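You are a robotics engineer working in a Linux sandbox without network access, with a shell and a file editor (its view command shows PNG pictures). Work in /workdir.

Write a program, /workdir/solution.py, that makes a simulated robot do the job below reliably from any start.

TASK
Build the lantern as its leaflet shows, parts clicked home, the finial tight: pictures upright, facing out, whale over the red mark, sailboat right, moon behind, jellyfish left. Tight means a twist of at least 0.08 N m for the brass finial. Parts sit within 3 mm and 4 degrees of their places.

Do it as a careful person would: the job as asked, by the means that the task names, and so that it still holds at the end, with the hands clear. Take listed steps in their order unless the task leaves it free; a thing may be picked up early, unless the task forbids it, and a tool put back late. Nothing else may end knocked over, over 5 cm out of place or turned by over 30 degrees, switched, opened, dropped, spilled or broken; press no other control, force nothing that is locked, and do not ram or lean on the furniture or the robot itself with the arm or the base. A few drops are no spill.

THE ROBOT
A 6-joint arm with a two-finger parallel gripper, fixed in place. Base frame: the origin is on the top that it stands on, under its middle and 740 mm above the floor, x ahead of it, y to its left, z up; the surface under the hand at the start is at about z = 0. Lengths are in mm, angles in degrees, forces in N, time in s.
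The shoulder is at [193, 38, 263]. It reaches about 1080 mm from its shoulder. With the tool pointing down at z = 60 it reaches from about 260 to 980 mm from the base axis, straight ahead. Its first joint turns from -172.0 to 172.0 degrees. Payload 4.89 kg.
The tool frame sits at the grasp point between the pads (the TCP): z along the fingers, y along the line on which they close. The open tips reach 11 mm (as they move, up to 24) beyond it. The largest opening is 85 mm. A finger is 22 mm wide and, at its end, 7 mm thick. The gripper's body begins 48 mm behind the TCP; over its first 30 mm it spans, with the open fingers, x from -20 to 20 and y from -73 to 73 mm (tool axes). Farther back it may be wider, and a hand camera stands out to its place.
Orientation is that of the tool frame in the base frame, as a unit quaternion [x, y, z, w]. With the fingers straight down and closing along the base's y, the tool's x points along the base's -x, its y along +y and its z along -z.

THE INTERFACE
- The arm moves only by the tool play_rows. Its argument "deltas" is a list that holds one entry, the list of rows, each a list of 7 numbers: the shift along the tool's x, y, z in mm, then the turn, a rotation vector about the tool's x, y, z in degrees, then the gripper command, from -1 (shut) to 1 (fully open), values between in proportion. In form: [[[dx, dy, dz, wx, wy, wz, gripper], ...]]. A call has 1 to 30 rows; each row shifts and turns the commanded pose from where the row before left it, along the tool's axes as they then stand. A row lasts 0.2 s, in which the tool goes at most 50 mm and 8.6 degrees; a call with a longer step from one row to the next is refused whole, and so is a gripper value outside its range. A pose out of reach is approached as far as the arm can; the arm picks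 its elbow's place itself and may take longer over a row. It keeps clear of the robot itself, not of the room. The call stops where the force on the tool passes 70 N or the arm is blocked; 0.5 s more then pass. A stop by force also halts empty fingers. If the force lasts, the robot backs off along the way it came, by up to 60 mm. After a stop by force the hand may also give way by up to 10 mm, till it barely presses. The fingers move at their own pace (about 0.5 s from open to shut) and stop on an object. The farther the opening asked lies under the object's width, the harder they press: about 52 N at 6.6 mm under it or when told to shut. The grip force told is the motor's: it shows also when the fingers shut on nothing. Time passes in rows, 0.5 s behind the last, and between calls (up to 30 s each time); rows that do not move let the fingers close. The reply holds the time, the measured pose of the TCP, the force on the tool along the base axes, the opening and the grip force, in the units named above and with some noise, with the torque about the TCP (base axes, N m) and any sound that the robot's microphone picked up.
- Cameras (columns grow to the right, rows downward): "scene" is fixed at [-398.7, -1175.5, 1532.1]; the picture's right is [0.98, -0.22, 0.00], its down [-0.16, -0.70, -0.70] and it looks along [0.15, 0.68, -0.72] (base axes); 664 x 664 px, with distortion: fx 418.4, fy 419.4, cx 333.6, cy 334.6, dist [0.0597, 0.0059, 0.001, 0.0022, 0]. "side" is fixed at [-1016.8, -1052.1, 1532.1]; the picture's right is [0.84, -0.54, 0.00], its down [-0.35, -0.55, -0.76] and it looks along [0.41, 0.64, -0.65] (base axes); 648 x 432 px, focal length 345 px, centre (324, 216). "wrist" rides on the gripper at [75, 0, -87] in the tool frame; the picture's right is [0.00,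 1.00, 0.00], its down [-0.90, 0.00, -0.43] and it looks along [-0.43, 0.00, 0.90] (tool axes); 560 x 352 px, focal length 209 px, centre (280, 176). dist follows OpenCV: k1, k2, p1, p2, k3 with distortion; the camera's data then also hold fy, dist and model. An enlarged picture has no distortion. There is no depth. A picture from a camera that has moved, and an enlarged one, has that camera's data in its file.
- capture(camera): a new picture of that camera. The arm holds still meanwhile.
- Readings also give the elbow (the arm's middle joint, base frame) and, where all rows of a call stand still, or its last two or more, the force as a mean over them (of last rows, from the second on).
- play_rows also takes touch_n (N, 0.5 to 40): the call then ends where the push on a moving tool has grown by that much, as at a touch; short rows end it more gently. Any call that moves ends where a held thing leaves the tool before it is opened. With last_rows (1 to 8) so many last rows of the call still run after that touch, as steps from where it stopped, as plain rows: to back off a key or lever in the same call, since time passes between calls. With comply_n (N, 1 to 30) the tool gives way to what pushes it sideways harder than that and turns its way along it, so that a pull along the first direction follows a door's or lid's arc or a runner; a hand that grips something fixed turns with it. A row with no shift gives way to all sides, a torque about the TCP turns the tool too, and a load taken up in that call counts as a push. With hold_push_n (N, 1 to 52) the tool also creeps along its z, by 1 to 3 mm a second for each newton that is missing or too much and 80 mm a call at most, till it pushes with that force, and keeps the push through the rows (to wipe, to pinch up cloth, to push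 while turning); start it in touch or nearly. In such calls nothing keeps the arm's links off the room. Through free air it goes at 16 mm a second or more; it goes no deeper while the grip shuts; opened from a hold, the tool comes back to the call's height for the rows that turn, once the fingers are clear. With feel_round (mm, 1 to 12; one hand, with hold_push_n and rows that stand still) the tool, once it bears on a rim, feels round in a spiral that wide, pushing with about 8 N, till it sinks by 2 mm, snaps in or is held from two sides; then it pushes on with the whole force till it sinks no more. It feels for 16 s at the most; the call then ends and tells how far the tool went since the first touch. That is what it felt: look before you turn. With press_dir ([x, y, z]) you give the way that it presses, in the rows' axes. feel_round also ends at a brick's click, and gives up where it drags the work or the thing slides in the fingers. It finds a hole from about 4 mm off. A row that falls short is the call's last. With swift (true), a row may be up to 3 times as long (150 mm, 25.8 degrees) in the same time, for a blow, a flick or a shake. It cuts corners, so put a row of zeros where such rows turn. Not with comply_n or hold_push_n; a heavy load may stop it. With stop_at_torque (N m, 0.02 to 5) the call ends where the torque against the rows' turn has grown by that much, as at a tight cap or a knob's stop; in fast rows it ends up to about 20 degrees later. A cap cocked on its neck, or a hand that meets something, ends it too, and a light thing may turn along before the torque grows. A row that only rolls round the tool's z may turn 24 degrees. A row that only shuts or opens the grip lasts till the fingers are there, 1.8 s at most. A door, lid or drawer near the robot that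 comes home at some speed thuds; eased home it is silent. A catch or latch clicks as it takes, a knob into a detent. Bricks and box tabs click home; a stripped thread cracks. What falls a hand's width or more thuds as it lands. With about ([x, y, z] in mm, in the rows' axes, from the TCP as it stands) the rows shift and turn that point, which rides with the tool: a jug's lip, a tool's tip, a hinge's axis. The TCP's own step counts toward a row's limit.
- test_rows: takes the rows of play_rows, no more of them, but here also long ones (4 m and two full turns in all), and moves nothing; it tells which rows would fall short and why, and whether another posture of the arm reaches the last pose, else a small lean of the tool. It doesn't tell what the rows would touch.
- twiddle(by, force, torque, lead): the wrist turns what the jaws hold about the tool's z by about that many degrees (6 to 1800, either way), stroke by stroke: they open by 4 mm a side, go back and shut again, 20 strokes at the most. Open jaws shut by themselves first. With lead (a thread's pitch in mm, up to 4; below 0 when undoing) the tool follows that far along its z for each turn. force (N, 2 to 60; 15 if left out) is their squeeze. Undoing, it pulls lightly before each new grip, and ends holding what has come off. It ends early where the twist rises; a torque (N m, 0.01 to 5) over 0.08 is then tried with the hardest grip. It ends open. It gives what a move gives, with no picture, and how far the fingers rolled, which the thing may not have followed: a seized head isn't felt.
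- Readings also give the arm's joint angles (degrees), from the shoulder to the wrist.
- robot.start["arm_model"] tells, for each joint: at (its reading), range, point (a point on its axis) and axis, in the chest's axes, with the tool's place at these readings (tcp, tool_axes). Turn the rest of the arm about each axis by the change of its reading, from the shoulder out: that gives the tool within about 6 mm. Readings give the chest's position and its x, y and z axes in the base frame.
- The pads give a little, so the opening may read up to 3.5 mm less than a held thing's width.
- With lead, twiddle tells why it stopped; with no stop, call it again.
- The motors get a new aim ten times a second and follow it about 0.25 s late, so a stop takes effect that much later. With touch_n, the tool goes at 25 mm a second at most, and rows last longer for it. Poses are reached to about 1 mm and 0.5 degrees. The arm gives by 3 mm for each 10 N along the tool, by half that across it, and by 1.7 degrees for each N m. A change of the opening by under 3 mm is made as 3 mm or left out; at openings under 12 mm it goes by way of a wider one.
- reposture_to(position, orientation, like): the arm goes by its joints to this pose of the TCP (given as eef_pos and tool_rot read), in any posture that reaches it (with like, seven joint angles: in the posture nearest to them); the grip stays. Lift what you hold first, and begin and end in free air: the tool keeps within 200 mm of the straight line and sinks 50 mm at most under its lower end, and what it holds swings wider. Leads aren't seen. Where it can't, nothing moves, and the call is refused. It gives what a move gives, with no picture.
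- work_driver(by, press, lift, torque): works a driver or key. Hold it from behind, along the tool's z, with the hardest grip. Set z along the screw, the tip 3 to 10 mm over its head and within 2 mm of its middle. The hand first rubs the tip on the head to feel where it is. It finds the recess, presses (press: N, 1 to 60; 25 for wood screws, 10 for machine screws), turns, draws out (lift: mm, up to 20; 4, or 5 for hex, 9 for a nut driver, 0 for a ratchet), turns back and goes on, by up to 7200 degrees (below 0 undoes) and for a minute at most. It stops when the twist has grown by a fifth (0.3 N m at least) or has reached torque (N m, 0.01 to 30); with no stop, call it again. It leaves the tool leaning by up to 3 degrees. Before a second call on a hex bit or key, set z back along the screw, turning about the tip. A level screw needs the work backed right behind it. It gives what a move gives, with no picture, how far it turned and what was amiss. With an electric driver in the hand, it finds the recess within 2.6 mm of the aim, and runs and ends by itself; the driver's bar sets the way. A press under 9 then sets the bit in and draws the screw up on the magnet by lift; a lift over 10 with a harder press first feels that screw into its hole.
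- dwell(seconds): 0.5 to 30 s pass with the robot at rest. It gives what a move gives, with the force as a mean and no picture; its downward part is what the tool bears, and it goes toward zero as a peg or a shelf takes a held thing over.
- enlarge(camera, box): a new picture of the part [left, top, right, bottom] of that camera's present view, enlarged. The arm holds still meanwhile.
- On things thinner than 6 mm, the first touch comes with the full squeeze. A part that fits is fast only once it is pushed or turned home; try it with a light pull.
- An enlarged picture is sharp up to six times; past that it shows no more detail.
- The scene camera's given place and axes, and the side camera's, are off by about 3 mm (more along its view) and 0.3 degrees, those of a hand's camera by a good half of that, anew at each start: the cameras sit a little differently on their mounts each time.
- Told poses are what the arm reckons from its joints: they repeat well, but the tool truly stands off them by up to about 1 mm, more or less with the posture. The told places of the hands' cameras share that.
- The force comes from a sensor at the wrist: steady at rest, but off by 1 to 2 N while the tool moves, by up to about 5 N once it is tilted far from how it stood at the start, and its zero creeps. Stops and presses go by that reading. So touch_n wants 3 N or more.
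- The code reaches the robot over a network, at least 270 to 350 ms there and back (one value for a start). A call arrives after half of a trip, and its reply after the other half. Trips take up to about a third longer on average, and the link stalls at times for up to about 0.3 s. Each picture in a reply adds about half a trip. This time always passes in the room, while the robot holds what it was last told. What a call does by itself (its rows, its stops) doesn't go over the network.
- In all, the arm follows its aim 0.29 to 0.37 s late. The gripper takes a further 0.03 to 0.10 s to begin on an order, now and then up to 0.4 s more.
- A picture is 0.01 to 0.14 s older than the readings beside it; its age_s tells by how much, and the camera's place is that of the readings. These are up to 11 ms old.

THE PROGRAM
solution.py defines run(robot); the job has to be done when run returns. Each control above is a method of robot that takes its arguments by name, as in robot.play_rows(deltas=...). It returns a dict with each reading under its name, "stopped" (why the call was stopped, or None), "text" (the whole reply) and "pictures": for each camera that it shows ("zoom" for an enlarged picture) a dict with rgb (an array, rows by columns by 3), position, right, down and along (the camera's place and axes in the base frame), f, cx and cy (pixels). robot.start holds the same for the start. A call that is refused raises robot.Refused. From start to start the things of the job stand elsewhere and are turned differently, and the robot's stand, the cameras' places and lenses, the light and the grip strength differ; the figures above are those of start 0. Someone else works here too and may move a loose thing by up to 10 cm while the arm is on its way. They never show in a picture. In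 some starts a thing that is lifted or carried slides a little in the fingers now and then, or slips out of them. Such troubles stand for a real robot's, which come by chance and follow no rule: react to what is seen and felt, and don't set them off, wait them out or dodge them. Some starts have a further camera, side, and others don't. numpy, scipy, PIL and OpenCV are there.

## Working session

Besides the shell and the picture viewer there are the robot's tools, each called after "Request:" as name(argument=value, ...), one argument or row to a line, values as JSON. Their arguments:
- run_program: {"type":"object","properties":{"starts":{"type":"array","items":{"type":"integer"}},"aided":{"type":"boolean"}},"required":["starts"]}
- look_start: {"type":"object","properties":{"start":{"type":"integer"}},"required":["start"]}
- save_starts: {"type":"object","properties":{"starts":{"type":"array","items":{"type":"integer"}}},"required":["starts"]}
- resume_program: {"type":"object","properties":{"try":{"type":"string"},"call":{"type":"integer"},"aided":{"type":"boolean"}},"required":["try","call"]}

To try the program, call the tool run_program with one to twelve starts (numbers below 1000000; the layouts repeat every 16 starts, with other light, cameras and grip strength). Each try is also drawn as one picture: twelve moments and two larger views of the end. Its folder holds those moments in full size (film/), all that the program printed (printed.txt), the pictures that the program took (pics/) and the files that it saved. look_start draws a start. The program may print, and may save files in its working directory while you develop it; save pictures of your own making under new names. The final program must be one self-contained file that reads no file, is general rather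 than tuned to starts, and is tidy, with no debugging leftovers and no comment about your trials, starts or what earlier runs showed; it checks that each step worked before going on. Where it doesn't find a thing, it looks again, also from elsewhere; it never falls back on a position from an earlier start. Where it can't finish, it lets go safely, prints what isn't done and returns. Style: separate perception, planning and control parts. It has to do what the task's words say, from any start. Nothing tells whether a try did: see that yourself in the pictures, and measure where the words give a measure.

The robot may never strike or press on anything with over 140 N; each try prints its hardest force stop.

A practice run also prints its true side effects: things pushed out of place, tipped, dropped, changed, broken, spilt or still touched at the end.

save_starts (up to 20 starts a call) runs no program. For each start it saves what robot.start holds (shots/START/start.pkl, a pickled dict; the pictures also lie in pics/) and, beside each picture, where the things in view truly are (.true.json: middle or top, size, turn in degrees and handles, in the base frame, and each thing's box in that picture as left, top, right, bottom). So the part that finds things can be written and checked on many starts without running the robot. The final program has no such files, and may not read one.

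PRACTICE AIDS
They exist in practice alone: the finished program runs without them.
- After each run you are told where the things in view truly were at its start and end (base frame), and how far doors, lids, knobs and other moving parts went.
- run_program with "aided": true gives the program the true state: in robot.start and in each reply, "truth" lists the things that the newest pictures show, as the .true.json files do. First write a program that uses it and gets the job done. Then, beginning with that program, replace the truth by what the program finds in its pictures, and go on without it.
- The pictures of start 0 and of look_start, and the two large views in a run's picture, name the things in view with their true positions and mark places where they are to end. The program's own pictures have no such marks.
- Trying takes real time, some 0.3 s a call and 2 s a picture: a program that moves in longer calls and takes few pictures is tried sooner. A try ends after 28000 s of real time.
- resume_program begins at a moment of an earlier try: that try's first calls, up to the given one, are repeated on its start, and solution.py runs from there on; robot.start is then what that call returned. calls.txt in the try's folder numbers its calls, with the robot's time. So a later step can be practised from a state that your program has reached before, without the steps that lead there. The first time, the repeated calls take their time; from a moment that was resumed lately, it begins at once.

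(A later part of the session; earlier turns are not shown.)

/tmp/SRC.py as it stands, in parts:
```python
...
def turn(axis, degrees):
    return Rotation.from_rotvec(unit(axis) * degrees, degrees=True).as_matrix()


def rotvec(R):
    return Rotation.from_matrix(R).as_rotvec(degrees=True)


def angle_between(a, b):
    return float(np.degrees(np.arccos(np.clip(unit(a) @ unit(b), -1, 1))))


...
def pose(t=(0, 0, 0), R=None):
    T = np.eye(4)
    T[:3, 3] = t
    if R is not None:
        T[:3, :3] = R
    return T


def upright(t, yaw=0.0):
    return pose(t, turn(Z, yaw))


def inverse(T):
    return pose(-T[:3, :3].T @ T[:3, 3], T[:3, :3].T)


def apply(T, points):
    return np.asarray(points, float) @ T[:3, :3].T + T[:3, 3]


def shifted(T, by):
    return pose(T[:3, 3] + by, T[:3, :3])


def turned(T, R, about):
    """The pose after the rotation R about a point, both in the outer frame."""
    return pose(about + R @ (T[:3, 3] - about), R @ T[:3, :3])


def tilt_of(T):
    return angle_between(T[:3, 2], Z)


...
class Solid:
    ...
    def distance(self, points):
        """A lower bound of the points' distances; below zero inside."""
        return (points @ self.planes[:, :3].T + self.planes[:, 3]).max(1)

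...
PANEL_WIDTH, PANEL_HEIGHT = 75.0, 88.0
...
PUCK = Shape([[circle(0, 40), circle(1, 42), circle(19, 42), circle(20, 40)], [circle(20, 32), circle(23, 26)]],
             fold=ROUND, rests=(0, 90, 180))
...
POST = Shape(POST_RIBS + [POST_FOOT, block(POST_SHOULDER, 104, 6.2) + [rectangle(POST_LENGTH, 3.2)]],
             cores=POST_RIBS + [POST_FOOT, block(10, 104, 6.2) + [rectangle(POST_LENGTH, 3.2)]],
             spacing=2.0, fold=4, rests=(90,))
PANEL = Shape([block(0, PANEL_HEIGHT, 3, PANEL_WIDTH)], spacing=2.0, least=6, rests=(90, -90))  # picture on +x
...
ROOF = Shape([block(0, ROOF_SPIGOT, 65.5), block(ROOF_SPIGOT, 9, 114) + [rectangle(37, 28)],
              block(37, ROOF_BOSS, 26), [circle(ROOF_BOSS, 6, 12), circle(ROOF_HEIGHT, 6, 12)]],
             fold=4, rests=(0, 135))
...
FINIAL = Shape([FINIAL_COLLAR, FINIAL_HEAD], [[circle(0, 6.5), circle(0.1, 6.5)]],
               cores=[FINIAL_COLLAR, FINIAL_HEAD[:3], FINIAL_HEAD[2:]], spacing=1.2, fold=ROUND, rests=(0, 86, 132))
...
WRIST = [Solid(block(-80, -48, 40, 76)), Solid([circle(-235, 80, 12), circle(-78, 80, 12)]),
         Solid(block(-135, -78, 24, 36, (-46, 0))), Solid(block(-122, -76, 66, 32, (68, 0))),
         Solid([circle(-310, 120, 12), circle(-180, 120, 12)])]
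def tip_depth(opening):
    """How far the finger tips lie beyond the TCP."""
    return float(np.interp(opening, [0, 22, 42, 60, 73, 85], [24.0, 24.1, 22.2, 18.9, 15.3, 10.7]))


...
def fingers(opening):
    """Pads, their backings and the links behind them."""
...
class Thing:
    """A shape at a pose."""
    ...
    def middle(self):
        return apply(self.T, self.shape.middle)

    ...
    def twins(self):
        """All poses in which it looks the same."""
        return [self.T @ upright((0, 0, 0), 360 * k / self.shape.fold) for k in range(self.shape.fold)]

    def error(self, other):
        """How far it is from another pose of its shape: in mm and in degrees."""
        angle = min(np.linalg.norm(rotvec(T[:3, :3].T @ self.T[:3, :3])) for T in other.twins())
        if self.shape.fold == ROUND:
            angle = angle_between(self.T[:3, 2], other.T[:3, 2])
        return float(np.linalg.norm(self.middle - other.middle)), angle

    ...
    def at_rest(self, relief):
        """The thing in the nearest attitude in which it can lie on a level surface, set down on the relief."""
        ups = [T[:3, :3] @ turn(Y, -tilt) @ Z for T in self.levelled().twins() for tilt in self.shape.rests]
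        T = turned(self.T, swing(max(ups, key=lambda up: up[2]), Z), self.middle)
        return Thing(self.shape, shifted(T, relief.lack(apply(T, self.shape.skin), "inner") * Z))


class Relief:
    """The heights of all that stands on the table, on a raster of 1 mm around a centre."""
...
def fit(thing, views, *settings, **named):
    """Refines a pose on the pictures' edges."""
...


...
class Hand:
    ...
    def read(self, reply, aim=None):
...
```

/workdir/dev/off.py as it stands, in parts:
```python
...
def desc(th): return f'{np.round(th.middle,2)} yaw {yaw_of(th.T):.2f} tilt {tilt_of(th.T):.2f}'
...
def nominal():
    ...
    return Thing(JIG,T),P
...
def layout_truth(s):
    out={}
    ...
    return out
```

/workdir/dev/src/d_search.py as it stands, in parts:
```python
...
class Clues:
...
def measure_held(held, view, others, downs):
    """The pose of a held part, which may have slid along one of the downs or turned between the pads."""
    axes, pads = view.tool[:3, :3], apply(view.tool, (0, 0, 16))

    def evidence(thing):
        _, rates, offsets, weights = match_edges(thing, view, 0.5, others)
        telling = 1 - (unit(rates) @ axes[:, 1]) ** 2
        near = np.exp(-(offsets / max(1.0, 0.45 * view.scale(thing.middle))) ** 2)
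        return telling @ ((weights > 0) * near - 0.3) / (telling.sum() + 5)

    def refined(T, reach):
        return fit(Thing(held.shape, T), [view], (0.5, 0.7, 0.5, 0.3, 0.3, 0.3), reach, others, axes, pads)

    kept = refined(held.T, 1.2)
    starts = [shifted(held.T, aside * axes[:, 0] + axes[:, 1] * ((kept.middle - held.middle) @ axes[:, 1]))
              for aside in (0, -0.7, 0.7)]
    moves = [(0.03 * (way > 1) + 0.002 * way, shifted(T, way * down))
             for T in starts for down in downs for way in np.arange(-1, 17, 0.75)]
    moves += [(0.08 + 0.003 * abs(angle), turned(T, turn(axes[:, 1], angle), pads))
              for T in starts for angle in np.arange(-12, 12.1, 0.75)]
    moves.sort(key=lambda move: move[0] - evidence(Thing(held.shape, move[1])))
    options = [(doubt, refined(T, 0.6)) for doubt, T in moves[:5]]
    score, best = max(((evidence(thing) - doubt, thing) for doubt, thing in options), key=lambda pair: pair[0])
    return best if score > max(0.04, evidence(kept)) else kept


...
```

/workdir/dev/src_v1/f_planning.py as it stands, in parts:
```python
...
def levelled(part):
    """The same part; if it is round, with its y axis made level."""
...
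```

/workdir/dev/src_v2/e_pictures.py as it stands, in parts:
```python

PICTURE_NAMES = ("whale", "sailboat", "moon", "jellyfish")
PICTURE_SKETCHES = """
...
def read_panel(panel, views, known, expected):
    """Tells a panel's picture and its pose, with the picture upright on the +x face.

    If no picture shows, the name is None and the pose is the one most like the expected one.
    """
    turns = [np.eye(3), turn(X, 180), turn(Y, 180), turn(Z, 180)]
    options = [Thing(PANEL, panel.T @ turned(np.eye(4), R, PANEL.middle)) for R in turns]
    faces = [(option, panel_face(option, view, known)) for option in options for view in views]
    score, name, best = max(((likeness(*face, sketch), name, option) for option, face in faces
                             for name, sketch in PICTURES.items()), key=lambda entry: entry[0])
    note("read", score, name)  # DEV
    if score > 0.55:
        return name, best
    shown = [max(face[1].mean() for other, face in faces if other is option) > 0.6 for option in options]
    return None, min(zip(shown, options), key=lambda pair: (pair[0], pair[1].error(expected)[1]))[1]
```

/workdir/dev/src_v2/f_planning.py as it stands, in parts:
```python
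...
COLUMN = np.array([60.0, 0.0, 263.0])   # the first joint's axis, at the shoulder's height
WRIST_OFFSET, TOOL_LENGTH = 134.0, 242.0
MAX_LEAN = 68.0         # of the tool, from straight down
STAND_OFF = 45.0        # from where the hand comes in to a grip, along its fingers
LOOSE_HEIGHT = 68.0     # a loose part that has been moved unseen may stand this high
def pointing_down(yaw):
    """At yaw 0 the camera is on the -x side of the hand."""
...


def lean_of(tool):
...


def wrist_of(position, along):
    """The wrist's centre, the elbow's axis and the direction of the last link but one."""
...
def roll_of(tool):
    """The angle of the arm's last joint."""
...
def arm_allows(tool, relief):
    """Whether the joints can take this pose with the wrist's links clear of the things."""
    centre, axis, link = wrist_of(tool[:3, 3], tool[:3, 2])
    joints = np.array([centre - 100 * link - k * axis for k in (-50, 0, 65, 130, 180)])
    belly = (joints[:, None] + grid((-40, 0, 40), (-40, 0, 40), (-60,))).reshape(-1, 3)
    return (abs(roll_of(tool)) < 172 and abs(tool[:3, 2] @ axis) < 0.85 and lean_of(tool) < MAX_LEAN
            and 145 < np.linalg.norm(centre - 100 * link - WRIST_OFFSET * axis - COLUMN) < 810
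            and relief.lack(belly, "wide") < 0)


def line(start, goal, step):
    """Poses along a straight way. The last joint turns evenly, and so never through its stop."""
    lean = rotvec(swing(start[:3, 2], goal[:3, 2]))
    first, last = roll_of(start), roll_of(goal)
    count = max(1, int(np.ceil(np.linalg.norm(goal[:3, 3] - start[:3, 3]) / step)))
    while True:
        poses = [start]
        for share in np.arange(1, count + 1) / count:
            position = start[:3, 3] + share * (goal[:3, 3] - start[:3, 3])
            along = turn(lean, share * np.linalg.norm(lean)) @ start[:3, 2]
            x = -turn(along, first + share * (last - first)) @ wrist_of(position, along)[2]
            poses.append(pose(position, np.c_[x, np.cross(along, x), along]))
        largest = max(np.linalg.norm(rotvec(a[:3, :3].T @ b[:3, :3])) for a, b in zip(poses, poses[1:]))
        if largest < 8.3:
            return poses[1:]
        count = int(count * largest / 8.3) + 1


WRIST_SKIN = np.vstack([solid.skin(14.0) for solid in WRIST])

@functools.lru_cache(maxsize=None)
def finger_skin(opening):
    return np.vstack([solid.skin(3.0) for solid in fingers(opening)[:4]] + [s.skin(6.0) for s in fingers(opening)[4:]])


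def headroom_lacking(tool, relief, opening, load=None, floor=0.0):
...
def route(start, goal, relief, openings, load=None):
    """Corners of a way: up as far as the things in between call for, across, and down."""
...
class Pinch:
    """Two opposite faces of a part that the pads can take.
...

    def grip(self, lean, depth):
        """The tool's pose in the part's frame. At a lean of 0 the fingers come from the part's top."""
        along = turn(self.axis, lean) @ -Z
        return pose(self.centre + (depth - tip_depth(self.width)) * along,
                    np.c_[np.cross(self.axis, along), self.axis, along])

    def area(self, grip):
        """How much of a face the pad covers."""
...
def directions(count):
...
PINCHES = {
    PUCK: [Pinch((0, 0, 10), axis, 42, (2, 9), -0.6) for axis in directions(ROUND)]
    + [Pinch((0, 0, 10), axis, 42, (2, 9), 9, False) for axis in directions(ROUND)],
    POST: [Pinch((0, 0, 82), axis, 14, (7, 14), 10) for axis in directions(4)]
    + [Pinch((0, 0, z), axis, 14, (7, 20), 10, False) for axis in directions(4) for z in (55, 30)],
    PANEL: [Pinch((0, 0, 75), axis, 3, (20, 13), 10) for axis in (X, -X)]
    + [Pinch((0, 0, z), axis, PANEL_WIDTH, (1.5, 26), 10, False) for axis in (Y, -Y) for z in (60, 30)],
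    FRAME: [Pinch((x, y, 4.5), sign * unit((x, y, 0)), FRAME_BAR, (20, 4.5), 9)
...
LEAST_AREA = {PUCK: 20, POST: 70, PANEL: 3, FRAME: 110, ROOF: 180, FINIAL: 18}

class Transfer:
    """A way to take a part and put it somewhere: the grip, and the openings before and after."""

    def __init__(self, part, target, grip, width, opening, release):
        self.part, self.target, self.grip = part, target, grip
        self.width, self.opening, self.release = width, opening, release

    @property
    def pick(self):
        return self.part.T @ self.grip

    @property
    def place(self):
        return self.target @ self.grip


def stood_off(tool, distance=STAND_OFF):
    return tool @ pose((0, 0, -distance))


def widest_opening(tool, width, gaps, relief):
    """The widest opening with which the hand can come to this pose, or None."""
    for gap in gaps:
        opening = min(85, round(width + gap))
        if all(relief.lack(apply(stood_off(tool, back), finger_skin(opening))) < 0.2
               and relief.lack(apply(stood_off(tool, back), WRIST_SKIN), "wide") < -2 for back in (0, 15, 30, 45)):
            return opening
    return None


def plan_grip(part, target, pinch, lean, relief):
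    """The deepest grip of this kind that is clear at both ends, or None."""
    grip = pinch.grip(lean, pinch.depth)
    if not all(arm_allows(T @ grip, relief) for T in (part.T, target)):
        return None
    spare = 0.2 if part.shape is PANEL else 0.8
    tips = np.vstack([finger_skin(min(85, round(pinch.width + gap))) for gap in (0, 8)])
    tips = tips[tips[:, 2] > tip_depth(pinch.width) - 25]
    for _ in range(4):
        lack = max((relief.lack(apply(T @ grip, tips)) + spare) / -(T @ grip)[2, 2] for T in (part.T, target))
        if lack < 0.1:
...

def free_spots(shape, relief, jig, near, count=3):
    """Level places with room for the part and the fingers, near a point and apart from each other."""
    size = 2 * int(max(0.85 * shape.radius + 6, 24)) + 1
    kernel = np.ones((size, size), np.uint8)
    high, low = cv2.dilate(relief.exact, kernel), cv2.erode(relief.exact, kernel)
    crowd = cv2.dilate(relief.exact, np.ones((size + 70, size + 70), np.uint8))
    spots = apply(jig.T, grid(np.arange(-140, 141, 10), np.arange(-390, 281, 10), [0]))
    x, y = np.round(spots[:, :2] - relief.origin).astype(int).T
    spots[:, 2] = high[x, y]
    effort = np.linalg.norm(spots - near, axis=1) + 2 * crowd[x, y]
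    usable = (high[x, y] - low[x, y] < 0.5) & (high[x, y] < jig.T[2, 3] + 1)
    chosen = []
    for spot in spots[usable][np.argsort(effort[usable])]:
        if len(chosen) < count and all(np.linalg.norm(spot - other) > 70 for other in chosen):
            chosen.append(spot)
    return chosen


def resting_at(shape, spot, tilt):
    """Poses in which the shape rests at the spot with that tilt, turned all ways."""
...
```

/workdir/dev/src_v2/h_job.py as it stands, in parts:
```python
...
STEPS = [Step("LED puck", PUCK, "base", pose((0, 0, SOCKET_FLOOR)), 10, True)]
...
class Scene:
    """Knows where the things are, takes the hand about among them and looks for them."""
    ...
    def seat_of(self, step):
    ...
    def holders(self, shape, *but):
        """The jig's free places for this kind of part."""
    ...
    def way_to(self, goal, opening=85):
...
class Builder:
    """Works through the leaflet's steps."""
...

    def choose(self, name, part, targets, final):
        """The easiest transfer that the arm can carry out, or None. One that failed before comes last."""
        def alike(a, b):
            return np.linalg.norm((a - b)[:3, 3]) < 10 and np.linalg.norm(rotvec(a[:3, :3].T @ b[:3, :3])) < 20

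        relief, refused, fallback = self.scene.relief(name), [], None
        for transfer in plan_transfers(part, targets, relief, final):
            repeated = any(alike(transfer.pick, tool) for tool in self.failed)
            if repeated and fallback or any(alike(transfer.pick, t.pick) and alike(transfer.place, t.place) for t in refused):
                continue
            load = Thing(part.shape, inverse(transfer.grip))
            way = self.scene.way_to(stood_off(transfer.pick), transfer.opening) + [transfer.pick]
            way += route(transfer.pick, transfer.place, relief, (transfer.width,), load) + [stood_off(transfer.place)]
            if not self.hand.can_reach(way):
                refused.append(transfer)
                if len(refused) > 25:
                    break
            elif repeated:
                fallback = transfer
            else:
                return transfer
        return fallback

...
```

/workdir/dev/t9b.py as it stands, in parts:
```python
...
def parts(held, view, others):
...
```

```bash
cd /workdir/dev; python3 - <<'EOF'
s=open('src/d_search.py').read()
s=s.replace('''    def refined(T, reach):
        return fit(Thing(held.shape, T), [view], (0.5, 0.7, 0.5, 0.3, 0.3, 0.3), reach, others, axes, pads)
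''','''    def refined(T, reach):
        return fit(Thing(held.shape, T), [view], (0.3, 0.7, 0.3, 0.3, 0.2, 0.3), reach, others, axes, pads)
''')
s=s.replace("max(0.04, evidence(kept)) else kept","max(0.04, evidence(kept) + 0.06) else kept")
open('src/d_search.py','w').write(s)

s=open('src/f_planning.py').read()
s=s.replace('''    return (abs(roll_of(tool)) < 172 and abs(tool[:3, 2] @ axis) < 0.85 and lean_of(tool) < MAX_LEAN
            and 145 < np.linalg.norm(centre - 100 * link - WRIST_OFFSET * axis - COLUMN) < 810
            and relief.lack(belly, "wide") < 0)''','''    return (abs(roll_of(tool)) < 172 and abs(tool[:3, 2] @ axis) < 0.85 and lean_of(tool) < MAX_LEAN
            and 145 < np.linalg.norm(centre - 100 * link - WRIST_OFFSET * axis - COLUMN) < 800
            and angle_between(axis, Y) < MAX_SWING and relief.lack(belly, "wide") < 0)''')
s=s.replace('''STAND_OFF = 45.0 ''','''MAX_SWING = 112.0       # of the first joint, before the shoulder meets the robot's pillar
STAND_OFF = 45.0 ''')
s=s.replace('''    POST: [Pinch((0, 0, 82), axis, 14, (7, 14), 10) for axis in directions(4)]
    + [Pinch((0, 0, z), axis, 14, (7, 20), 10, False) for axis in directions(4) for z in (55, 30)],''',
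'''    POST: [Pinch((0, 0, z), axis, 14, (7, 14), 10, z > 30) for z in (82, 55, 30) for axis in directions(4)],''')
i=s.index('class Transfer'); j=s.index('def free_spots')
s=s[:i]+'''class Transfer:
    """A way to take a part and put it somewhere: the grip, and the openings before and after."""

    def __init__(self, part, target, grip, width, opening, release, effort):
        self.part, self.target, self.grip, self.effort = part, target, grip, effort
        self.width, self.opening, self.release = width, opening, release

    @property
    def pick(self):
        return self.part.T @ self.grip

    @property
    def place(self):
        return self.target @ self.grip


def stood_off(tool, distance=STAND_OFF):
    return tool @ pose((0, 0, -distance))


class Planner:
    """Plans how one kind of part can be moved among the things of a relief."""

    def __init__(self, shape, relief):
        self.shape, self.relief, self.accesses = shape, relief, {}

    def hand_clear(self, tool, opening):
        return (self.relief.lack(apply(tool, finger_skin(opening))) < 0.2
                and self.relief.lack(apply(tool, WRIST_SKIN), "wide") < -2)

    def access(self, T, pinch, lean):
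        """For a grip on the part at this pose: how far the tips stay back, and the opening. None if it is barred."""
        key = (T.tobytes(), pinch, lean)
        if key not in self.accesses:
            self.accesses[key] = self._access(T, pinch, pinch.grip(lean))
        return self.accesses[key]

    def _access(self, T, pinch, grip):
        if not arm_allows(T @ grip, self.relief):
            return None
        spare = -0.2 if self.shape is PANEL else 0.8
        tips = np.vstack([finger_skin(min(85, round(pinch.width + gap))) for gap in (0, 8)])
        tips, back = tips[tips[:, 2] > tip_depth(pinch.width) - 25], 0.0
        for _ in range(4):
            lack = (self.relief.lack(apply(T @ stood_off(grip, back), tips)) + spare) / -(T @ grip)[2, 2]
            if lack < 0.1:
                break
            back += lack
        grip = stood_off(grip, back)
        own = apply(inverse(grip), self.shape.skin)
        if (lack > 0.1 or pinch.area(grip) < LEAST_AREA[self.shape]
                or any(solid.distance(own).min() < 1 for solid in fingers(round(pinch.width))[4:] + WRIST)):
            return None
        for opening in (min(85, round(pinch.width + gap)) for gap in (18, 13, 8)):
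            if all(self.hand_clear(stood_off(T @ grip, way), opening) for way in (0.3, 15, 30, 45)):
                return back, opening
        return None

    def grips(self, part, final=False):
        """Yields the pinches and leans with which the part can be taken.

        A final grip puts it into the lantern; all but a post are taken squarely from their top for that.
        """
        for pinch in PINCHES[self.shape]:
            if (pinch.final or not final) and abs((part.T[:3, :3] @ pinch.axis)[2]) < 0.62:
                for lean in [0] if final and self.shape is not POST else range(-180, 180, 9):
                    if lean_of(part.T @ pinch.grip(lean)) < MAX_LEAN and self.access(part.T, pinch, lean):
                        yield pinch, lean

    def transfers(self, part, targets, final=False):
        """Yields workable transfers to any of the targets, the easiest first."""
        part, options = part.levelled(), []
        for pinch, lean in self.grips(part, final):
            grip = pinch.grip(lean)
            pick = part.T @ grip
            effort = lean_of(pick) ** 2 / 40 + 150 * abs(pick[2, 1]) + 0.1 * abs(roll_of(pick) + 50)
            effort += 0.5 * abs(pinch.centre[2] - PINCHES[self.shape][0].centre[2])
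            for target in targets:
                place = target @ grip
                if place[2, 2] < -np.cos(np.radians(MAX_LEAN)) and abs(place[2, 1]) < 0.1:
                    spin = angle_between(pick[:3, 1], place[:3, 1])
                    way = np.linalg.norm(pick[:3, 3] - place[:3, 3])
                    options.append((effort + lean_of(place) ** 2 / 40 + 0.15 * spin + 0.03 * way, target, pinch, lean))
        for effort, target, pinch, lean in sorted(options, key=lambda option: option[0]):
            here, there = self.access(part.T, pinch, lean), self.access(target, pinch, lean)
            if there:
                yield Transfer(part, target, stood_off(pinch.grip(lean), max(here[0], there[0])), pinch.width,
                               here[1], min(there[1], pinch.width + 13), effort)

    def stepping_stones(self, poses, stands, seats):
        """Those of the poses from which the part can go on most easily to a stand or to its seat."""
        efforts = []
        for T in poses:
            part = Thing(self.shape, T)
            onward = itertools.chain(self.transfers(part, seats, True), self.transfers(part, stands))
            efforts.append(next((transfer.effort for transfer in onward), np.inf))
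        return [T for T, effort in zip(poses, efforts) if effort < min(efforts) + 45]

    def drags(self, part):
        """Yields tool poses with the shut tips on the part, and shifts that slide it to where it can be taken."""
        skin = apply(part.T, self.shape.skin)
        top = Relief([part], part.middle)
        spots = np.unique(np.round(skin[:, :2] / 12) * 12, axis=0)
        spots = spots[np.argsort(np.linalg.norm(spots - part.middle[:2], axis=1))]
        tips = finger_skin(0)[finger_skin(0)[:, 2] > tip_depth(0) - 0.5]
        for shift in (way * direction for way in (20, 40, 65) for direction in directions(12)):
            sweep = [share * shift for share in np.linspace(0, 1, 7)]
            if self.relief.lack(skin + np.array(sweep[1:])[:, None], "inner").max() > 1.0:
                continue
            moved = Thing(self.shape, shifted(part.T, shift))
            if not any(self.grips(min(moved, moved.at_rest(self.relief), key=lambda thing: thing.middle[2]))):
                continue
            for spot, yaw in itertools.product(spots, (0, 90, -90, 180)):
                tool = pose((*spot, 0), pointing_down(yaw))
                tool = shifted(tool, top.lack(apply(tool, tips), "exact") * Z)
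                if top.lack(np.array([[*spot, 0.0]]), "inner") > 0 and all(
                        arm_allows(shifted(tool, by), self.relief) and self.hand_clear(shifted(tool, by), 0)
                        for by in sweep + [STAND_OFF * Z]):
                    yield tool, shift
                    break


'''+s[j:]
s=s.replace('''    def grip(self, lean, depth):
        """The tool's pose in the part's frame. At a lean of 0 the fingers come from the part's top."""
        along = turn(self.axis, lean) @ -Z
        return pose(self.centre + (depth - tip_depth(self.width)) * along,''','''    @functools.lru_cache(maxsize=None)
    def grip(self, lean):
        """The tool's pose in the part's frame. At a lean of 0 the fingers come from the part's top."""
        along = turn(self.axis, lean) @ -Z
        return pose(self.centre + (self.depth - tip_depth(self.width)) * along,''')
s=s.replace("def free_spots(shape, relief, jig, near, count=3):","def free_spots(shape, relief, jig, near, count=4):")
open('src/f_planning.py','w').write(s)
EOF
cat > t10.py <<'EOF'
# offline coverage of the planner for parts lying about
exec(open('/workdir/dev/off.py').read())
import collections
exec(open('/workdir/dev/world.py').read())
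name=sys.argv[1]; N=int(sys.argv[2]); rng=np.random.default_rng(int(sys.argv[3]) if len(sys.argv)>3 else 0)
C=collections.Counter(); im=np.full((800,500,3),255,np.uint8); worst=0
for n in range(N):
    nm=name if name not in('post','panel') else rng.choice([s.name for s in STEPS if name in s.name])
    scene,step=world(nm,int(rng.integers(16)))
    relief=scene.relief(nm)
    while True:
        tilt=rng.choice(step.shape.rests); spot=np.array([rng.uniform(80,400),rng.uniform(-800,-200),0])
        R=turn(Z,rng.uniform(0,360))@turn(Y,tilt)
        T=pose(spot-(R@step.shape.middle),R); sk=apply(T,step.shape.skin); up=relief.lack(sk,'exact'); T=shifted(T,up*Z); part=Thing(step.shape,T)
        low=apply(T,step.shape.skin)[:,2].min()
        if low<9.5 and abs(-relief.lack(part.middle[None]*(1,1,0),'inner')+low)<1: break
    t0=time.time(); chain=simulate(scene,step,part); dt=time.time()-t0; worst=max(worst,dt)
    C[tilt,chain]+=1
    if chain.endswith('X'): print(nm,desc(part),chain,flush=True)
for k in sorted(C): print(k,C[k])
print('worst time',worst)
EOF
cat > world.py <<'EOF'
class FakeHand:
    aim=pose((235,-490,300),pointing_down(0)); opening=85; load=None
    def can_reach(self,corners):
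        for t in corners:
            c,axis,link=wrist_of(t[:3,3],t[:3,2]); d=np.linalg.norm(c-100*link-WRIST_OFFSET*axis-COLUMN)
            if angle_between(axis,Y)>109 or d<150 or d>800: return False
        return True
def world(name,layout):
    jig,P=nominal(); scene=Scene(FakeHand()); scene.parts=dict(jig=jig,**P)
    tr=layout_truth(layout)
    for nm,key,sh in (('roof','lantern roof',ROOF),('finial','brass finial',FINIAL),('LED puck','led puck',PUCK)):
        if key in tr: t=tr[key]; scene.parts[nm]=Thing(sh,upright(np.array(t['centre'])-sh.middle,t['yaw']))
    for step in STEPS:
        if step.name==name: break
        scene.parts[step.name]=scene.seat_of(step); scene.built.append(step.name)
    scene.parts.pop(name,None); scene.read.add(name)
    return scene,step
def simulate(scene,step,part):
    b=Builder.__new__(Builder); b.scene=scene; b.hand=scene.hand; b.failed=[]; chain=''
    for _ in range(6):
        scene.parts[step.name]=part
        kind,what=b.plan(step,part)
        if kind is None: return chain+'X'
        if kind=='seat': return chain+'F'
        if kind=='drag': part=Thing(part.shape,shifted(part.T,what[1])).at_rest(scene.relief(step.name)); chain+='d'
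        else: part=Thing(part.shape,what.target); chain+={'holder':'H','spot':'s'}[kind] if tilt_of(part.T)<5 else 'l'
    return chain+'X'
EOF
python3 - <<'EOF'
s=open('/workdir/dev/src/h_job.py').read()
i=s.index('    def choose('); j=s.index('    def pick(')
s=s[:i]+'''    def choose(self, transfers, relief):
        """The first of the transfers that the arm can carry out, or None. One that failed before comes last."""
        def alike(a, b):
            return np.linalg.norm((a - b)[:3, 3]) < 10 and np.linalg.norm(rotvec(a[:3, :3].T @ b[:3, :3])) < 20

        def reachable(tool, way):
            if not any(alike(tool, other) for other in refused) and self.hand.can_reach(way):
                return True
            refused.append(tool)
            return False

        refused, fallback = [], None
        for transfer in itertools.islice(transfers, 300):
            repeated = any(alike(transfer.pick, tool) for tool in self.failed)
            if repeated and fallback:
                continue
            load = Thing(transfer.part.shape, inverse(transfer.grip))
            there = self.scene.way_to(stood_off(transfer.pick), transfer.opening) + [transfer.pick]
            onward = route(transfer.pick, transfer.place, relief, (transfer.width,), load) + [stood_off(transfer.place)]
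            if reachable(transfer.pick, there) and reachable(transfer.place, there + onward):
                if not repeated:
                    return transfer
                fallback = transfer
        return fallback

    def plan(self, step, part):
        """Where the part is to go next, and how: to its seat, a holder or a free spot, or dragged into the open."""
        scene, shape, relief = self.scene, step.shape, self.scene.relief(step.name)
        planner, seats = Planner(shape, relief), scene.seat_of(step).twins()
        unread = shape is PANEL and step.name not in scene.read
        transfer = not unread and self.choose(planner.transfers(part, seats, True), relief)
        if transfer:
            return "seat", transfer
        spots = free_spots(shape, relief, scene.jig, part.middle)
        rests = [T for spot in spots for tilt in shape.rests for T in resting_at(shape, spot, tilt)
                 if Thing(shape, T).error(part) > (15, 0) or Thing(shape, T).error(part)[1] > 20]
        if 0 in shape.rests:
            kind, stands = "spot", [T for T in rests if tilt_of(T) < 1]
        else:
            kind, turns = "holder", HALF_TURNS[:4 if unread else 2] if shape is PANEL else [np.eye(3)]
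            stands = [turned(T, T[:3, :3] @ R @ T[:3, :3].T, place.middle)
                      for place in scene.holders(shape, step.name) for T in place.twins() for R in turns]
        transfer = self.choose(planner.transfers(part, stands), relief)
        if transfer:
            return kind, transfer
        if any(planner.grips(part.levelled())):
            for targets in (planner.stepping_stones(rests, stands, [] if unread else seats), rests):
                transfer = self.choose(planner.transfers(part, targets), relief)
                if transfer:
                    return "spot", transfer
        for tool, shift in planner.drags(part):
            if self.hand.can_reach(scene.way_to(stood_off(tool), 0) + [tool, shifted(tool, shift)]):
                return "drag", (tool, shift)
        return None, None

'''+s[j:]
open('/workdir/dev/src/h_job.py','w').write(s)
s=open('/workdir/dev/src/e_pictures.py').read()
s=s.replace('''    turns = [np.eye(3), turn(X, 180), turn(Y, 180), turn(Z, 180)]
    options = [Thing(PANEL, panel.T @ turned(np.eye(4), R, PANEL.middle)) for R in turns]''','''    options = [Thing(PANEL, panel.T @ turned(np.eye(4), R, PANEL.middle)) for R in HALF_TURNS]''')
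s=s.replace('''PICTURE_NAMES = (''','''HALF_TURNS = [np.eye(3), turn(Z, 180), turn(X, 180), turn(Y, 180)]
PICTURE_NAMES = (''')
open('/workdir/dev/src/e_pictures.py','w').write(s)
EOF
(timeout 500 python3 t10.py post 50 > /tmp/a0 2>&1 &  timeout 500 python3 t10.py panel 40 > /tmp/a1 2>&1; wait); cat /tmp/a0 /tmp/a1
```

```text
post 1 [ 372.08 -436.02   16.  ] yaw -97.38 tilt 90.00 X
post 1 [ 232.37 -281.73   16.  ] yaw -107.44 tilt 90.00 dddddlX
post 4 [ 119.26 -239.74    7.  ] yaw -113.74 tilt 90.00 X
post 1 [ 241.91 -310.69   16.  ] yaw 78.14 tilt 90.00 dddddlX
post 2 [ 244.85 -300.37   16.  ] yaw -125.15 tilt 90.00 X
post 1 [ 378.97 -536.18   16.  ] yaw -81.52 tilt 90.00 X
post 1 [  87.24 -575.24    7.  ] yaw 170.35 tilt 90.00 llllllX
post 2 [ 266.21 -358.45   16.  ] yaw -73.60 tilt 90.00 X
post 4 [ 272.53 -326.27   16.  ] yaw 67.47 tilt 90.00 X
post 4 [ 352.59 -409.88   16.  ] yaw 98.71 tilt 90.00 X
(np.int64(90), 'F') 18
(np.int64(90), 'HF') 1
(np.int64(90), 'X') 7
(np.int64(90), 'dddddlX') 2
(np.int64(90), 'dlF') 3
(np.int64(90), 'lF') 16
(np.int64(90), 'lHF') 1
(np.int64(90), 'llF') 1
(np.int64(90), 'llllllX') 1
worst time 30.33296012878418
sailboat panel [  90.75 -362.21    1.5 ] yaw 63.24 tilt 90.00 llllllX
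whale panel [  82.05 -336.41    1.5 ] yaw -7.82 tilt 90.00 llllllX
moon panel [ 192.18 -697.39   10.5 ] yaw 141.00 tilt 90.00 llllllX
sailboat panel [ 201.89 -653.86   10.5 ] yaw 105.97 tilt 90.00 llllllX
sailboat panel [  91.01 -207.78    1.5 ] yaw -65.74 tilt 90.00 llllllX
whale panel [ 217.96 -620.9    10.5 ] yaw -8.55 tilt 90.00 llllllX
sailboat panel [  85.07 -577.4     1.5 ] yaw 120.35 tilt 90.00 llllllX
moon panel [  80.92 -329.67    1.5 ] yaw 2.60 tilt 90.00 llllllX
jellyfish panel [  82.58 -211.27    1.5 ] yaw 53.75 tilt 90.00 X
moon panel [  89.43 -230.65    1.5 ] yaw 76.00 tilt 90.00 X
sailboat panel [ 219.2  -699.67   10.5 ] yaw 116.99 tilt 90.00 llllllX
sailboat panel [  92.62 -670.33    1.5 ] yaw 172.23 tilt 90.00 llllllX
whale panel [  90.62 -236.2     1.5 ] yaw 165.07 tilt 90.00 lHHHHHX
whale panel [  85.97 -539.28    1.5 ] yaw -28.24 tilt 90.00 llllllX
moon panel [  84.46 -310.12    1.5 ] yaw -137.25 tilt 90.00 llllllX
moon panel [  95.27 -479.3     1.5 ] yaw 82.81 tilt 90.00 llllllX
sailboat panel [  82.47 -538.55    1.5 ] yaw -39.79 tilt 90.00 llllllX
moon panel [ 255.57 -287.38   10.5 ] yaw -94.74 tilt 90.00 X
whale panel [ 362.09 -200.63   10.5 ] yaw 91.22 tilt 90.00 llllllX
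sailboat panel [  86.63 -370.72    1.5 ] yaw 72.66 tilt 90.00 llllllX
(np.int64(-90), 'HF') 2
(np.int64(-90), 'X') 1
(np.int64(-90), 'lHF') 4
(np.int64(-90), 'lHHHHHX') 1
(np.int64(-90), 'llHF') 5
(np.int64(-90), 'lllHF') 2
(np.int64(-90), 'llllllX') 10
(np.int64(90), 'X') 2
(np.int64(90), 'dlllHF') 1
(np.int64(90), 'lHF') 4
(np.int64(90), 'llHF') 2
(np.int64(90), 'llllllX') 6
worst time 30.897183656692505
```

```bash
cd /workdir/dev; cat > t11.py <<'EOF'
exec(open('/workdir/dev/off.py').read())
exec(open('/workdir/dev/world.py').read())
def why(pl,T,pinch,lean):
    tool=T@pinch.grip(lean)
    if lean_of(tool)>=MAX_LEAN: return ' '
    c,axis,link=wrist_of(tool[:3,3],tool[:3,2])
    if abs(roll_of(tool))>=172: return 'r'
    if abs(tool[:3,2]@axis)>=.85: return 'w'
    if angle_between(axis,Y)>=MAX_SWING: return 'p'
    if not 145<np.linalg.norm(c-100*link-WRIST_OFFSET*axis-COLUMN)<800: return 'd'
    if not arm_allows(tool,pl.relief): return 'b'
    if pl.access(T,pinch,lean): return '#' if FakeHand().can_reach([tool]) else '+'
    if pl.relief.lack(apply(tool,WRIST_SKIN),'wide')>=-2: return 'W'
    if not pl.hand_clear(tool,min(85,round(pinch.width+8))): return 'f'
    return 'a'
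if __name__=='__main__':
  for nm in ('whale panel','sailboat panel','jellyfish panel'):
    scene,step=world(nm,0); relief=scene.relief(nm); pl=Planner(PANEL,relief)
    for h in scene.holders(PANEL,nm):
        print(nm,desc(h))
        for pinch in PINCHES[PANEL][2:]:
            print('   ',pinch.centre,pinch.axis,''.join(why(pl,h.T,pinch,l) for l in range(-63,64,9)))
  spots=free_spots(PANEL,relief,scene.jig,np.array([250,-400,0])); print(spots)
  for T in resting_at(PANEL,spots[0],90):
    print(np.round(T[:3,2],1),*['|'+''.join(why(pl,T,pinch,l) for l in range(-180,180,9)).strip() for pinch in PINCHES[PANEL][2:]])
EOF
python3 t11.py
```

```text
whale panel [ 200. -255.   53.] yaw 0.00 tilt 0.00
    [ 0  0 60] [0. 1. 0.] pppppdaaaa##WWb
    [ 0  0 30] [0. 1. 0.] pppppddffffWWWb
    [ 0  0 60] [-0. -1. -0.] bWWW#aaaadppppp
    [ 0  0 30] [-0. -1. -0.] bWWWWWffddppppp
sailboat panel [ 200. -255.   53.] yaw 0.00 tilt 0.00
    [ 0  0 60] [0. 1. 0.] pppppdaaaa##WWb
    [ 0  0 30] [0. 1. 0.] pppppddffffWWWb
    [ 0  0 60] [-0. -1. -0.] bWWW#aaaadppppp
    [ 0  0 30] [-0. -1. -0.] bWWWWWffddppppp
sailboat panel [ 310. -365.   53.] yaw 0.00 tilt 0.00
    [ 0  0 60] [0. 1. 0.] wWWWfaaaaaWbbbb
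    [ 0  0 30] [0. 1. 0.] wWWWWWffffbbbbb
    [ 0  0 60] [-0. -1. -0.] bbbbWWaaaaf#WWw
    [ 0  0 30] [-0. -1. -0.] bbbbbWWffffWWWw
jellyfish panel [ 200. -255.   53.] yaw 0.00 tilt 0.00
    [ 0  0 60] [0. 1. 0.] pppppdaaaa##WWb
    [ 0  0 30] [0. 1. 0.] pppppddaaaa#WWb
    [ 0  0 60] [-0. -1. -0.] bWW##aaaadppppp
    [ 0  0 30] [-0. -1. -0.] bWW#aaaaddppppp
jellyfish panel [ 310. -255.   53.] yaw 0.00 tilt 0.00
    [ 0  0 60] [0. 1. 0.] pddd#aaaaaWbbbb
    [ 0  0 30] [0. 1. 0.] pdddaaaaaaWbbbb
    [ 0  0 60] [-0. -1. -0.] bbbbWWaaaa#dddp
    [ 0  0 30] [-0. -1. -0.] bbbbWWWaaaadddp
jellyfish panel [ 200. -365.   53.] yaw 0.00 tilt 0.00
    [ 0  0 60] [0. 1. 0.] ppppfffaff##WWb
    [ 0  0 30] [0. 1. 0.] ppppfffaffa#Wbb
    [ 0  0 60] [-0. -1. -0.] bWW##ffffafpppp
    [ 0  0 30] [-0. -1. -0.] bbW#affffafpppp
jellyfish panel [ 310. -365.   53.] yaw 0.00 tilt 0.00
    [ 0  0 60] [0. 1. 0.] wffafaaaaaWbbbb
    [ 0  0 30] [0. 1. 0.] wWWafaaaaabbbbb
    [ 0  0 60] [-0. -1. -0.] bbbbWWaaaaf#ffw
    [ 0  0 30] [-0. -1. -0.] bbbbbWWaaafaffw
[array([ 205., -610.,    9.]), array([ 295., -860.,    0.]), array([ 225., -880.,    0.]), array([ 145., -880.,    0.])]
[1. 0. 0.] |WWWffff##ffWbbb |WW###fffffffWbb |bbbWff##ffffff# |bbWWffffff###+W
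[0.9 0.5 0. ] |WWW###fffWWWbbw |WW#######fWWbbw |wbbWWWWWW####WW |wbbWWWW######WW
[0.5 0.9 0. ] |WWWWW##WWWWbbbb |WWWWWW###WWbbbb |bbbbWWWWW####WW |bbbbWWWWW##WWWW
[0. 1. 0.] |rrrrrrrrrrrrrrr |rrrrrrrrrrrrrrr |bbWWWWWWW####WW |bbWbWWWWW###WWd
[-0.5  0.9  0. ] |WWW####WWWWWWWb |WWWW#####WWbbbb |bWWWWWWWW#####W |bbbbWWWWW##ffWW
[-0.9  0.5  0. ] |bbWW##ffffffffw |bbWW#####fffffw |wWWWfffff###Wbb |wWWfff######Wbb
[-1.  0.  0.] |bbWWffffff###+W |bbbWf###fffff## |WW###fffffffWbb |WWWffff###ffbbb
[-0.9 -0.5  0. ] |wbbWWWW######WW |wbbWWWWWW####WW |WW#######fWWbbw |WWW###fffWWWbbw
[-0.5 -0.9  0. ] |bbbbWWWW###WWWW |bbbbWWWWW###fWW |WWWWWW###WWbbbb |WWWWW##WWWWbbbb
[-0. -1.  0.] |bbWbWWWWW###WWd |bbWWWWWWW####WW |rrrrrrrrrrrrrrr |rrrrrrrrrrrrrrr
[ 0.5 -0.9  0. ] |bbbbWWWWW#fffWW |bWWbWWWWW#####W |WWWWf####WWbbbb |WWW####WWWWbWWb
[ 0.9 -0.5  0. ] |wWbfff######Wbb |wWWWfffff###Wbb |bbWW#####fffbfw |bbWW##ffffffffw
```

```bash
cd /workdir/dev; python3 - <<'EOF'
s=open('src/f_planning.py').read()
s=s.replace("for k in (-50, 0, 65, 130, 180)])","for k in (-12, 40, 90, 140, 180)])")
s=s.replace('''    + [Pinch((0, 0, z), axis, PANEL_WIDTH, (1.5, 26), 10, False) for axis in (Y, -Y) for z in (60, 30)],''',
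'''    + [Pinch((0, 0, z), axis, PANEL_WIDTH, (1.5, 12), 10, False) for axis in (Y, -Y) for z in (75, 58, 30, 13)],''')
s=s.replace("solid.distance(own).min() < 1 for","solid.distance(own).min() < 0.5 for")
s=s.replace('''def line(start, goal, step):''','''def strain(tool):
    """A measure of how awkward the pose is for the arm."""
    swing_angle = angle_between(wrist_of(tool[:3, 3], tool[:3, 2])[1], Y)
    return lean_of(tool) ** 2 / 40 + 20 * max(0.0, swing_angle - MAX_SWING + 7)


def line(start, goal, step):''')
s=s.replace("effort = lean_of(pick) ** 2 / 40 + 150","effort = strain(pick) + 150")
s=s.replace("options.append((effort + lean_of(place) ** 2 / 40 + 0.15","options.append((effort + strain(place) + 0.15")
i=s.index('    def drags('); j=s.index('def free_spots')
s=s[:i]+'''    def drags(self, part, targets):
        """Yields tool poses with the shut tips on the part, and shifts that slide it to where it can be taken."""
        skin, top = apply(part.T, self.shape.skin), Relief([part], part.middle)
        spots = np.unique(np.round((skin - part.middle)[:, :2] / 14) * 14, axis=0) + part.middle[:2]
        spots = [spot for spot in spots if top.lack(np.array([[*spot, 0.0]]), "inner") > 0]
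        tips = finger_skin(0)[finger_skin(0)[:, 2] > tip_depth(0) - 8]
        tools = [pose((*spot, 0), turn(axis, lean) @ pointing_down(yaw)) for spot in spots for yaw in range(0, 360, 45)
                 for axis, lean in [(X, 0)] + [(axis, 25) for axis in directions(4)]]
        tools = [shifted(tool, -tip_depth(0) * tool[:3, 2]) for tool in tools]
        tools = [shifted(tool, top.lack(apply(tool, tips), "exact") * Z) for tool in tools]
        tools.sort(key=lambda tool: strain(tool) + np.linalg.norm(apply(tool, (0, 0, tip_depth(0))) - part.middle))

        def clear(tool):
            return arm_allows(tool, self.relief) and self.hand_clear(tool, 0)

        tools = list(itertools.islice((tool for tool in tools if clear(tool) and clear(stood_off(tool))), 30))
        for shift in (way * direction for way in (25, 50, 80, 120, 170) for direction in directions(12)):
            sweep = np.linspace(0, 1, int(np.linalg.norm(shift) / 6) + 1)[1:, None] * shift
            if self.relief.lack(skin + sweep[:, None], "inner").max() > 1.0:
                continue
            tool = next((tool for tool in tools if all(clear(shifted(tool, by)) for by in sweep[::-3])), None)
            moved = Thing(self.shape, shifted(part.T, shift)).at_rest(self.relief)
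            if tool is not None and any(t.effort < 150 for t in itertools.islice(self.transfers(moved, targets), 1)):
                yield tool, shift


'''+s[j:]
s=s.replace("def free_spots(shape, relief, jig, near, count=4):","def free_spots(shape, relief, jig, near, count=5):")
open('src/f_planning.py','w').write(s)

s=open('src/h_job.py').read()
i=s.index('    def plan('); j=s.index('    def pick(')
s=s[:i]+'''    def plan(self, step, part):
        """The part's next transfer: into the lantern if it can, or else to a place that brings it nearer to that.

        If it can't be gripped, the answer is a tool pose and a shift with which to drag it, or None.
        """
        def flipped(poses, flips):
            return [T @ turned(np.eye(4), R, shape.middle) for T in poses for R in flips]

        def groups():
            yield seats, True
            yield mouths, False
            yield stands, False
            if any(planner.grips(part.levelled())):
                yield planner.stepping_stones(rests, mouths + stands, seats), False
                yield rests, False

        scene, shape, relief = self.scene, step.shape, self.scene.relief(step.name)
        planner, seats, mouths = Planner(shape, relief), scene.seat_of(step).twins(), []
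        rests = [T for spot in free_spots(shape, relief, scene.jig, part.middle) for tilt in shape.rests
                 for T in resting_at(shape, spot, tilt) if np.any(np.greater(part.error(Thing(shape, T)), (15, 20)))]
        stands = [T for T in rests if tilt_of(T) < 1]
        stands += [T for place in scene.holders(shape, step.name) for T in place.twins()]
        if shape is PANEL:
            # Taken by its edges, a panel can only be started in its grooves. If unread, either end may be its top.
            ends = HALF_TURNS[:1] if step.name in scene.read else HALF_TURNS[::2]
            mouths = flipped([shifted(seats[0], rise * Z) for rise in (35, 45)], ends)
            stands = flipped(flipped(stands, ends), HALF_TURNS[:2]) + flipped(mouths, HALF_TURNS[1:2])
            seats = seats if step.name in scene.read else []
        for targets, final in groups():
            transfer = self.choose(planner.transfers(part, targets, final), relief)
            if transfer:
                return transfer
        for tool, shift in planner.drags(part, rests):
            if self.hand.can_reach(scene.way_to(stood_off(tool), 0) + [tool, shifted(tool, shift)]):
                return tool, shift
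        return None

'''+s[j:]
open('src/h_job.py','w').write(s)
s=open('world.py').read()
i=s.index('def simulate')
s=s[:i]+'''def simulate(scene,step,part):
    b=Builder.__new__(Builder); b.scene=scene; b.hand=scene.hand; b.failed=[]; chain=''
    for _ in range(6):
        scene.parts[step.name]=part; seat=scene.seat_of(step)
        what=b.plan(step,part)
        if what is None: return chain+'X'
        if isinstance(what,tuple): part=Thing(part.shape,shifted(part.T,what[1])).at_rest(scene.relief(step.name)); chain+='d'; continue
        part=Thing(part.shape,what.target)
        if np.linalg.norm((part.middle-seat.middle)[:2])<3:
            part=Thing(part.shape,shifted(part.T,seat.middle-part.middle))
            if part.error(seat)[1]<5: return chain+'F'
            chain+='R'
        else: chain+='H' if tilt_of(part.T)<5 else 'l'
    return chain+'X'
'''
open('world.py','w').write(s)
EOF
(timeout 550 python3 t10.py post 50 > /tmp/a0 2>&1 &  timeout 550 python3 t10.py panel 40 > /tmp/a1 2>&1; wait); cat /tmp/a0 /tmp/a1
```

```text
post 4 [ 119.26 -239.74    7.  ] yaw -113.74 tilt 90.00 ddddddX
post 1 [ 378.97 -536.18   16.  ] yaw -81.52 tilt 90.00 X
post 2 [ 266.21 -358.45   16.  ] yaw -73.60 tilt 90.00 X
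(np.int64(90), 'F') 18
(np.int64(90), 'HF') 1
(np.int64(90), 'X') 2
(np.int64(90), 'dF') 2
(np.int64(90), 'dddddF') 1
(np.int64(90), 'ddddddX') 1
(np.int64(90), 'ddlF') 1
(np.int64(90), 'dlF') 4
(np.int64(90), 'dlHF') 1
(np.int64(90), 'lF') 18
(np.int64(90), 'lHF') 1
worst time 103.61212921142578
whale panel [  82.05 -336.41    1.5 ] yaw -7.82 tilt 90.00 llllllX
moon panel [ 192.18 -697.39   10.5 ] yaw 141.00 tilt 90.00 llllllX
moon panel [ 196.1  -602.06   10.5 ] yaw -20.28 tilt 90.00 llllllX
moon panel [  83.87 -510.19    1.5 ] yaw 65.78 tilt 90.00 llllllX
whale panel [ 156.64 -637.62   10.5 ] yaw 135.23 tilt 90.00 llllllX
whale panel [ 217.96 -620.9    10.5 ] yaw -8.55 tilt 90.00 llllllX
moon panel [  93.3  -468.36    1.5 ] yaw 66.18 tilt 90.00 llllllX
moon panel [  84.27 -437.77    1.5 ] yaw 35.04 tilt 90.00 llllllX
moon panel [  80.92 -329.67    1.5 ] yaw 2.60 tilt 90.00 llllllX
moon panel [ 197.65 -657.45   10.5 ] yaw 31.72 tilt 90.00 llllllX
jellyfish panel [  82.58 -211.27    1.5 ] yaw 53.75 tilt 90.00 X
moon panel [  89.43 -230.65    1.5 ] yaw 76.00 tilt 90.00 ddddddX
moon panel [ 197.94 -642.3    10.5 ] yaw -17.62 tilt 90.00 llllllX
```

```bash
cd /workdir/dev; cat > t12.py <<'EOF'
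__name__='x'
exec(open('/workdir/dev/t11.py').read())
for nm in ('whale panel','sailboat panel','moon panel','jellyfish panel'):
    scene,step=world(nm,0); relief=scene.relief(nm); pl=Planner(PANEL,relief)
    seat=scene.seat_of(step).T
    for rise in (35,45,55):
        T=shifted(seat,rise*Z)
        print(nm,rise,*['|'+''.join(why(pl,T,pinch,l) for l in range(-63,64,9)) for pinch in PINCHES[PANEL][2:] if pinch.centre[2]>50])
    for h in scene.holders(PANEL,nm):
        print('   ',h.middle[:2],*['|'+''.join(why(pl,h.T,pinch,l) for l in range(-63,64,9)) for pinch in PINCHES[PANEL][2:] if pinch.centre[2]>50])
spots=free_spots(PANEL,relief,scene.jig,np.array([250,-400,0])); print(spots)
for tilt in (90,):
  for T in resting_at(PANEL,spots[0],tilt):
    print(np.round(T[:3,2],1),*['|'+''.join(why(pl,T,pinch,l) for l in range(-180,180,9)).strip() for pinch in PINCHES[PANEL][2:] if pinch.centre[2]>70])
EOF
timeout 300 python3 t12.py
```

```text
whale panel 35 |WW##########+pp |WWff#######ffpp |pp+##########WW |ppff#######ffWW
whale panel 45 |WW##########+pp |WW##########+pp |pp+##########WW |pp+##########WW
whale panel 55 |W###########+pp |WW###aaaaa##+pp |pp+###########W |pp+##aaaaa###WW
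    [ 200. -255.] |pppppd######WWW |pppppdfafa##WWW |WWWW#####dppppp |WWWWWafafdppppp
sailboat panel 35 |############### |ffff#######ffff |rrrrrrrrrrrrrrr |rrrrrrrrrrrrrrr
sailboat panel 45 |############### |############### |rrrrrrrrrrrrrrr |rrrrrrrrrrrrrrr
sailboat panel 55 |############### |#####aaaaa##### |rrrrrrrrrrrrrrr |rrrrrrrrrrrrrrr
    [ 200. -255.] |pppppd######WWW |pppppdfafa##WWW |WWWW#####dppppp |WWWWWafafdppppp
    [ 310. -365.] |wWWWf#####WWbbb |wWWWWafafaWWbbb |bbbWWW####f#fWw |bbbWWWfafaf#WWw
moon panel 35 |w###########WWb |wfff#######fWbb |bWWa##########w |bbWf#######fffw
moon panel 45 |w###########WWb |w###########Wbb |bWWa##########w |bbWf##########w
moon panel 55 |w###########WWW |w####aaaaa##WWb |WWWa##########w |bWWa#aaaaa####w
    [ 200. -255.] |pppppd######WWW |pppppdaaaa##WWW |WWWW#####dppppp |WWWWWaaaadppppp
    [ 200. -365.] |pppp########WWW |ppppfffaff##WWW |WWW########pppp |WWW##ffffafpppp
    [ 310. -365.] |wff#f#####WWbbb |wffafafafaWWbbb |bbbWWW####f#ffw |bbbWWWfafaf#ffw
jellyfish panel 35 |rrrrrrrrrrrrrrr |rrrrrrrrrrrrrrr |############### |ffff#######ffff
jellyfish panel 45 |rrrrrrrrrrrrrrr |rrrrrrrrrrrrrrr |############### |###############
jellyfish panel 55 |rrrrrrrrrrrrrrr |rrrrrrrrrrrrrrr |############### |#####aaaaa#####
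    [ 200. -255.] |pppppd######WWW |pppppdaaaa##WWW |WWW######dppppp |WWW##aaaadppppp
    [ 310. -255.] |pddd######WWbbb |pddd#aaaaaWWbbb |bbbWWW#####dddp |bbbWWWaaaa#dddp
    [ 200. -365.] |pppp########WWW |ppppfffaff##WWW |WWW########pppp |WWW##ffffafpppp
    [ 310. -365.] |wff#f#####WWbbb |wffafaaaaaWWbbb |bbbWWW####f#ffw |bbbWWWaaaaf#ffw
[array([ 205., -610.,    9.]), array([ 295., -860.,    0.]), array([ 225., -880.,    0.]), array([ 145., -880.,    0.]), array([ 365., -880.,    0.])]
[1. 0. 0.] |wWWfff###ffWWbb |bbWWff###fffffw
[0.9 0.5 0. ] |WWWWffffWWWWbbw |wbbWWWWfWffffWW
[0.5 0.9 0. ] |WWWWffWWWWWWWWb |bWWWWWWWWWfffWW
[0. 1. 0.] |rrrrrrrrrrrrrrr |bbWWWWWWWW##fWW
[-0.5  0.9  0. ] |WWW###WWWWWWWWb |bWWWWWWWW###fWW
[-0.9  0.5  0. ] |WWWWffffffffffw |wWWWffffffffWWW
[-1.  0.  0.] |bWWWffff####ffp |pWW####fffffWWb
[-0.9 -0.5  0. ] |wbbWWW######fWW |WWW#######fWbbw
[-0.5 -0.9  0. ] |bbbbWWWW###WWWW |WWWWWW####Wbbbb
[-0. -1.  0.] |bbbbWWWW####WWd |rrrrrrrrrrrrrrr
[ 0.5 -0.9  0. ] |bbbWWWWWfffffWd |dWWWffffffWWbbb
[ 0.9 -0.5  0. ] |wWWff###ffffWbb |bbWWfff###ffffw
```

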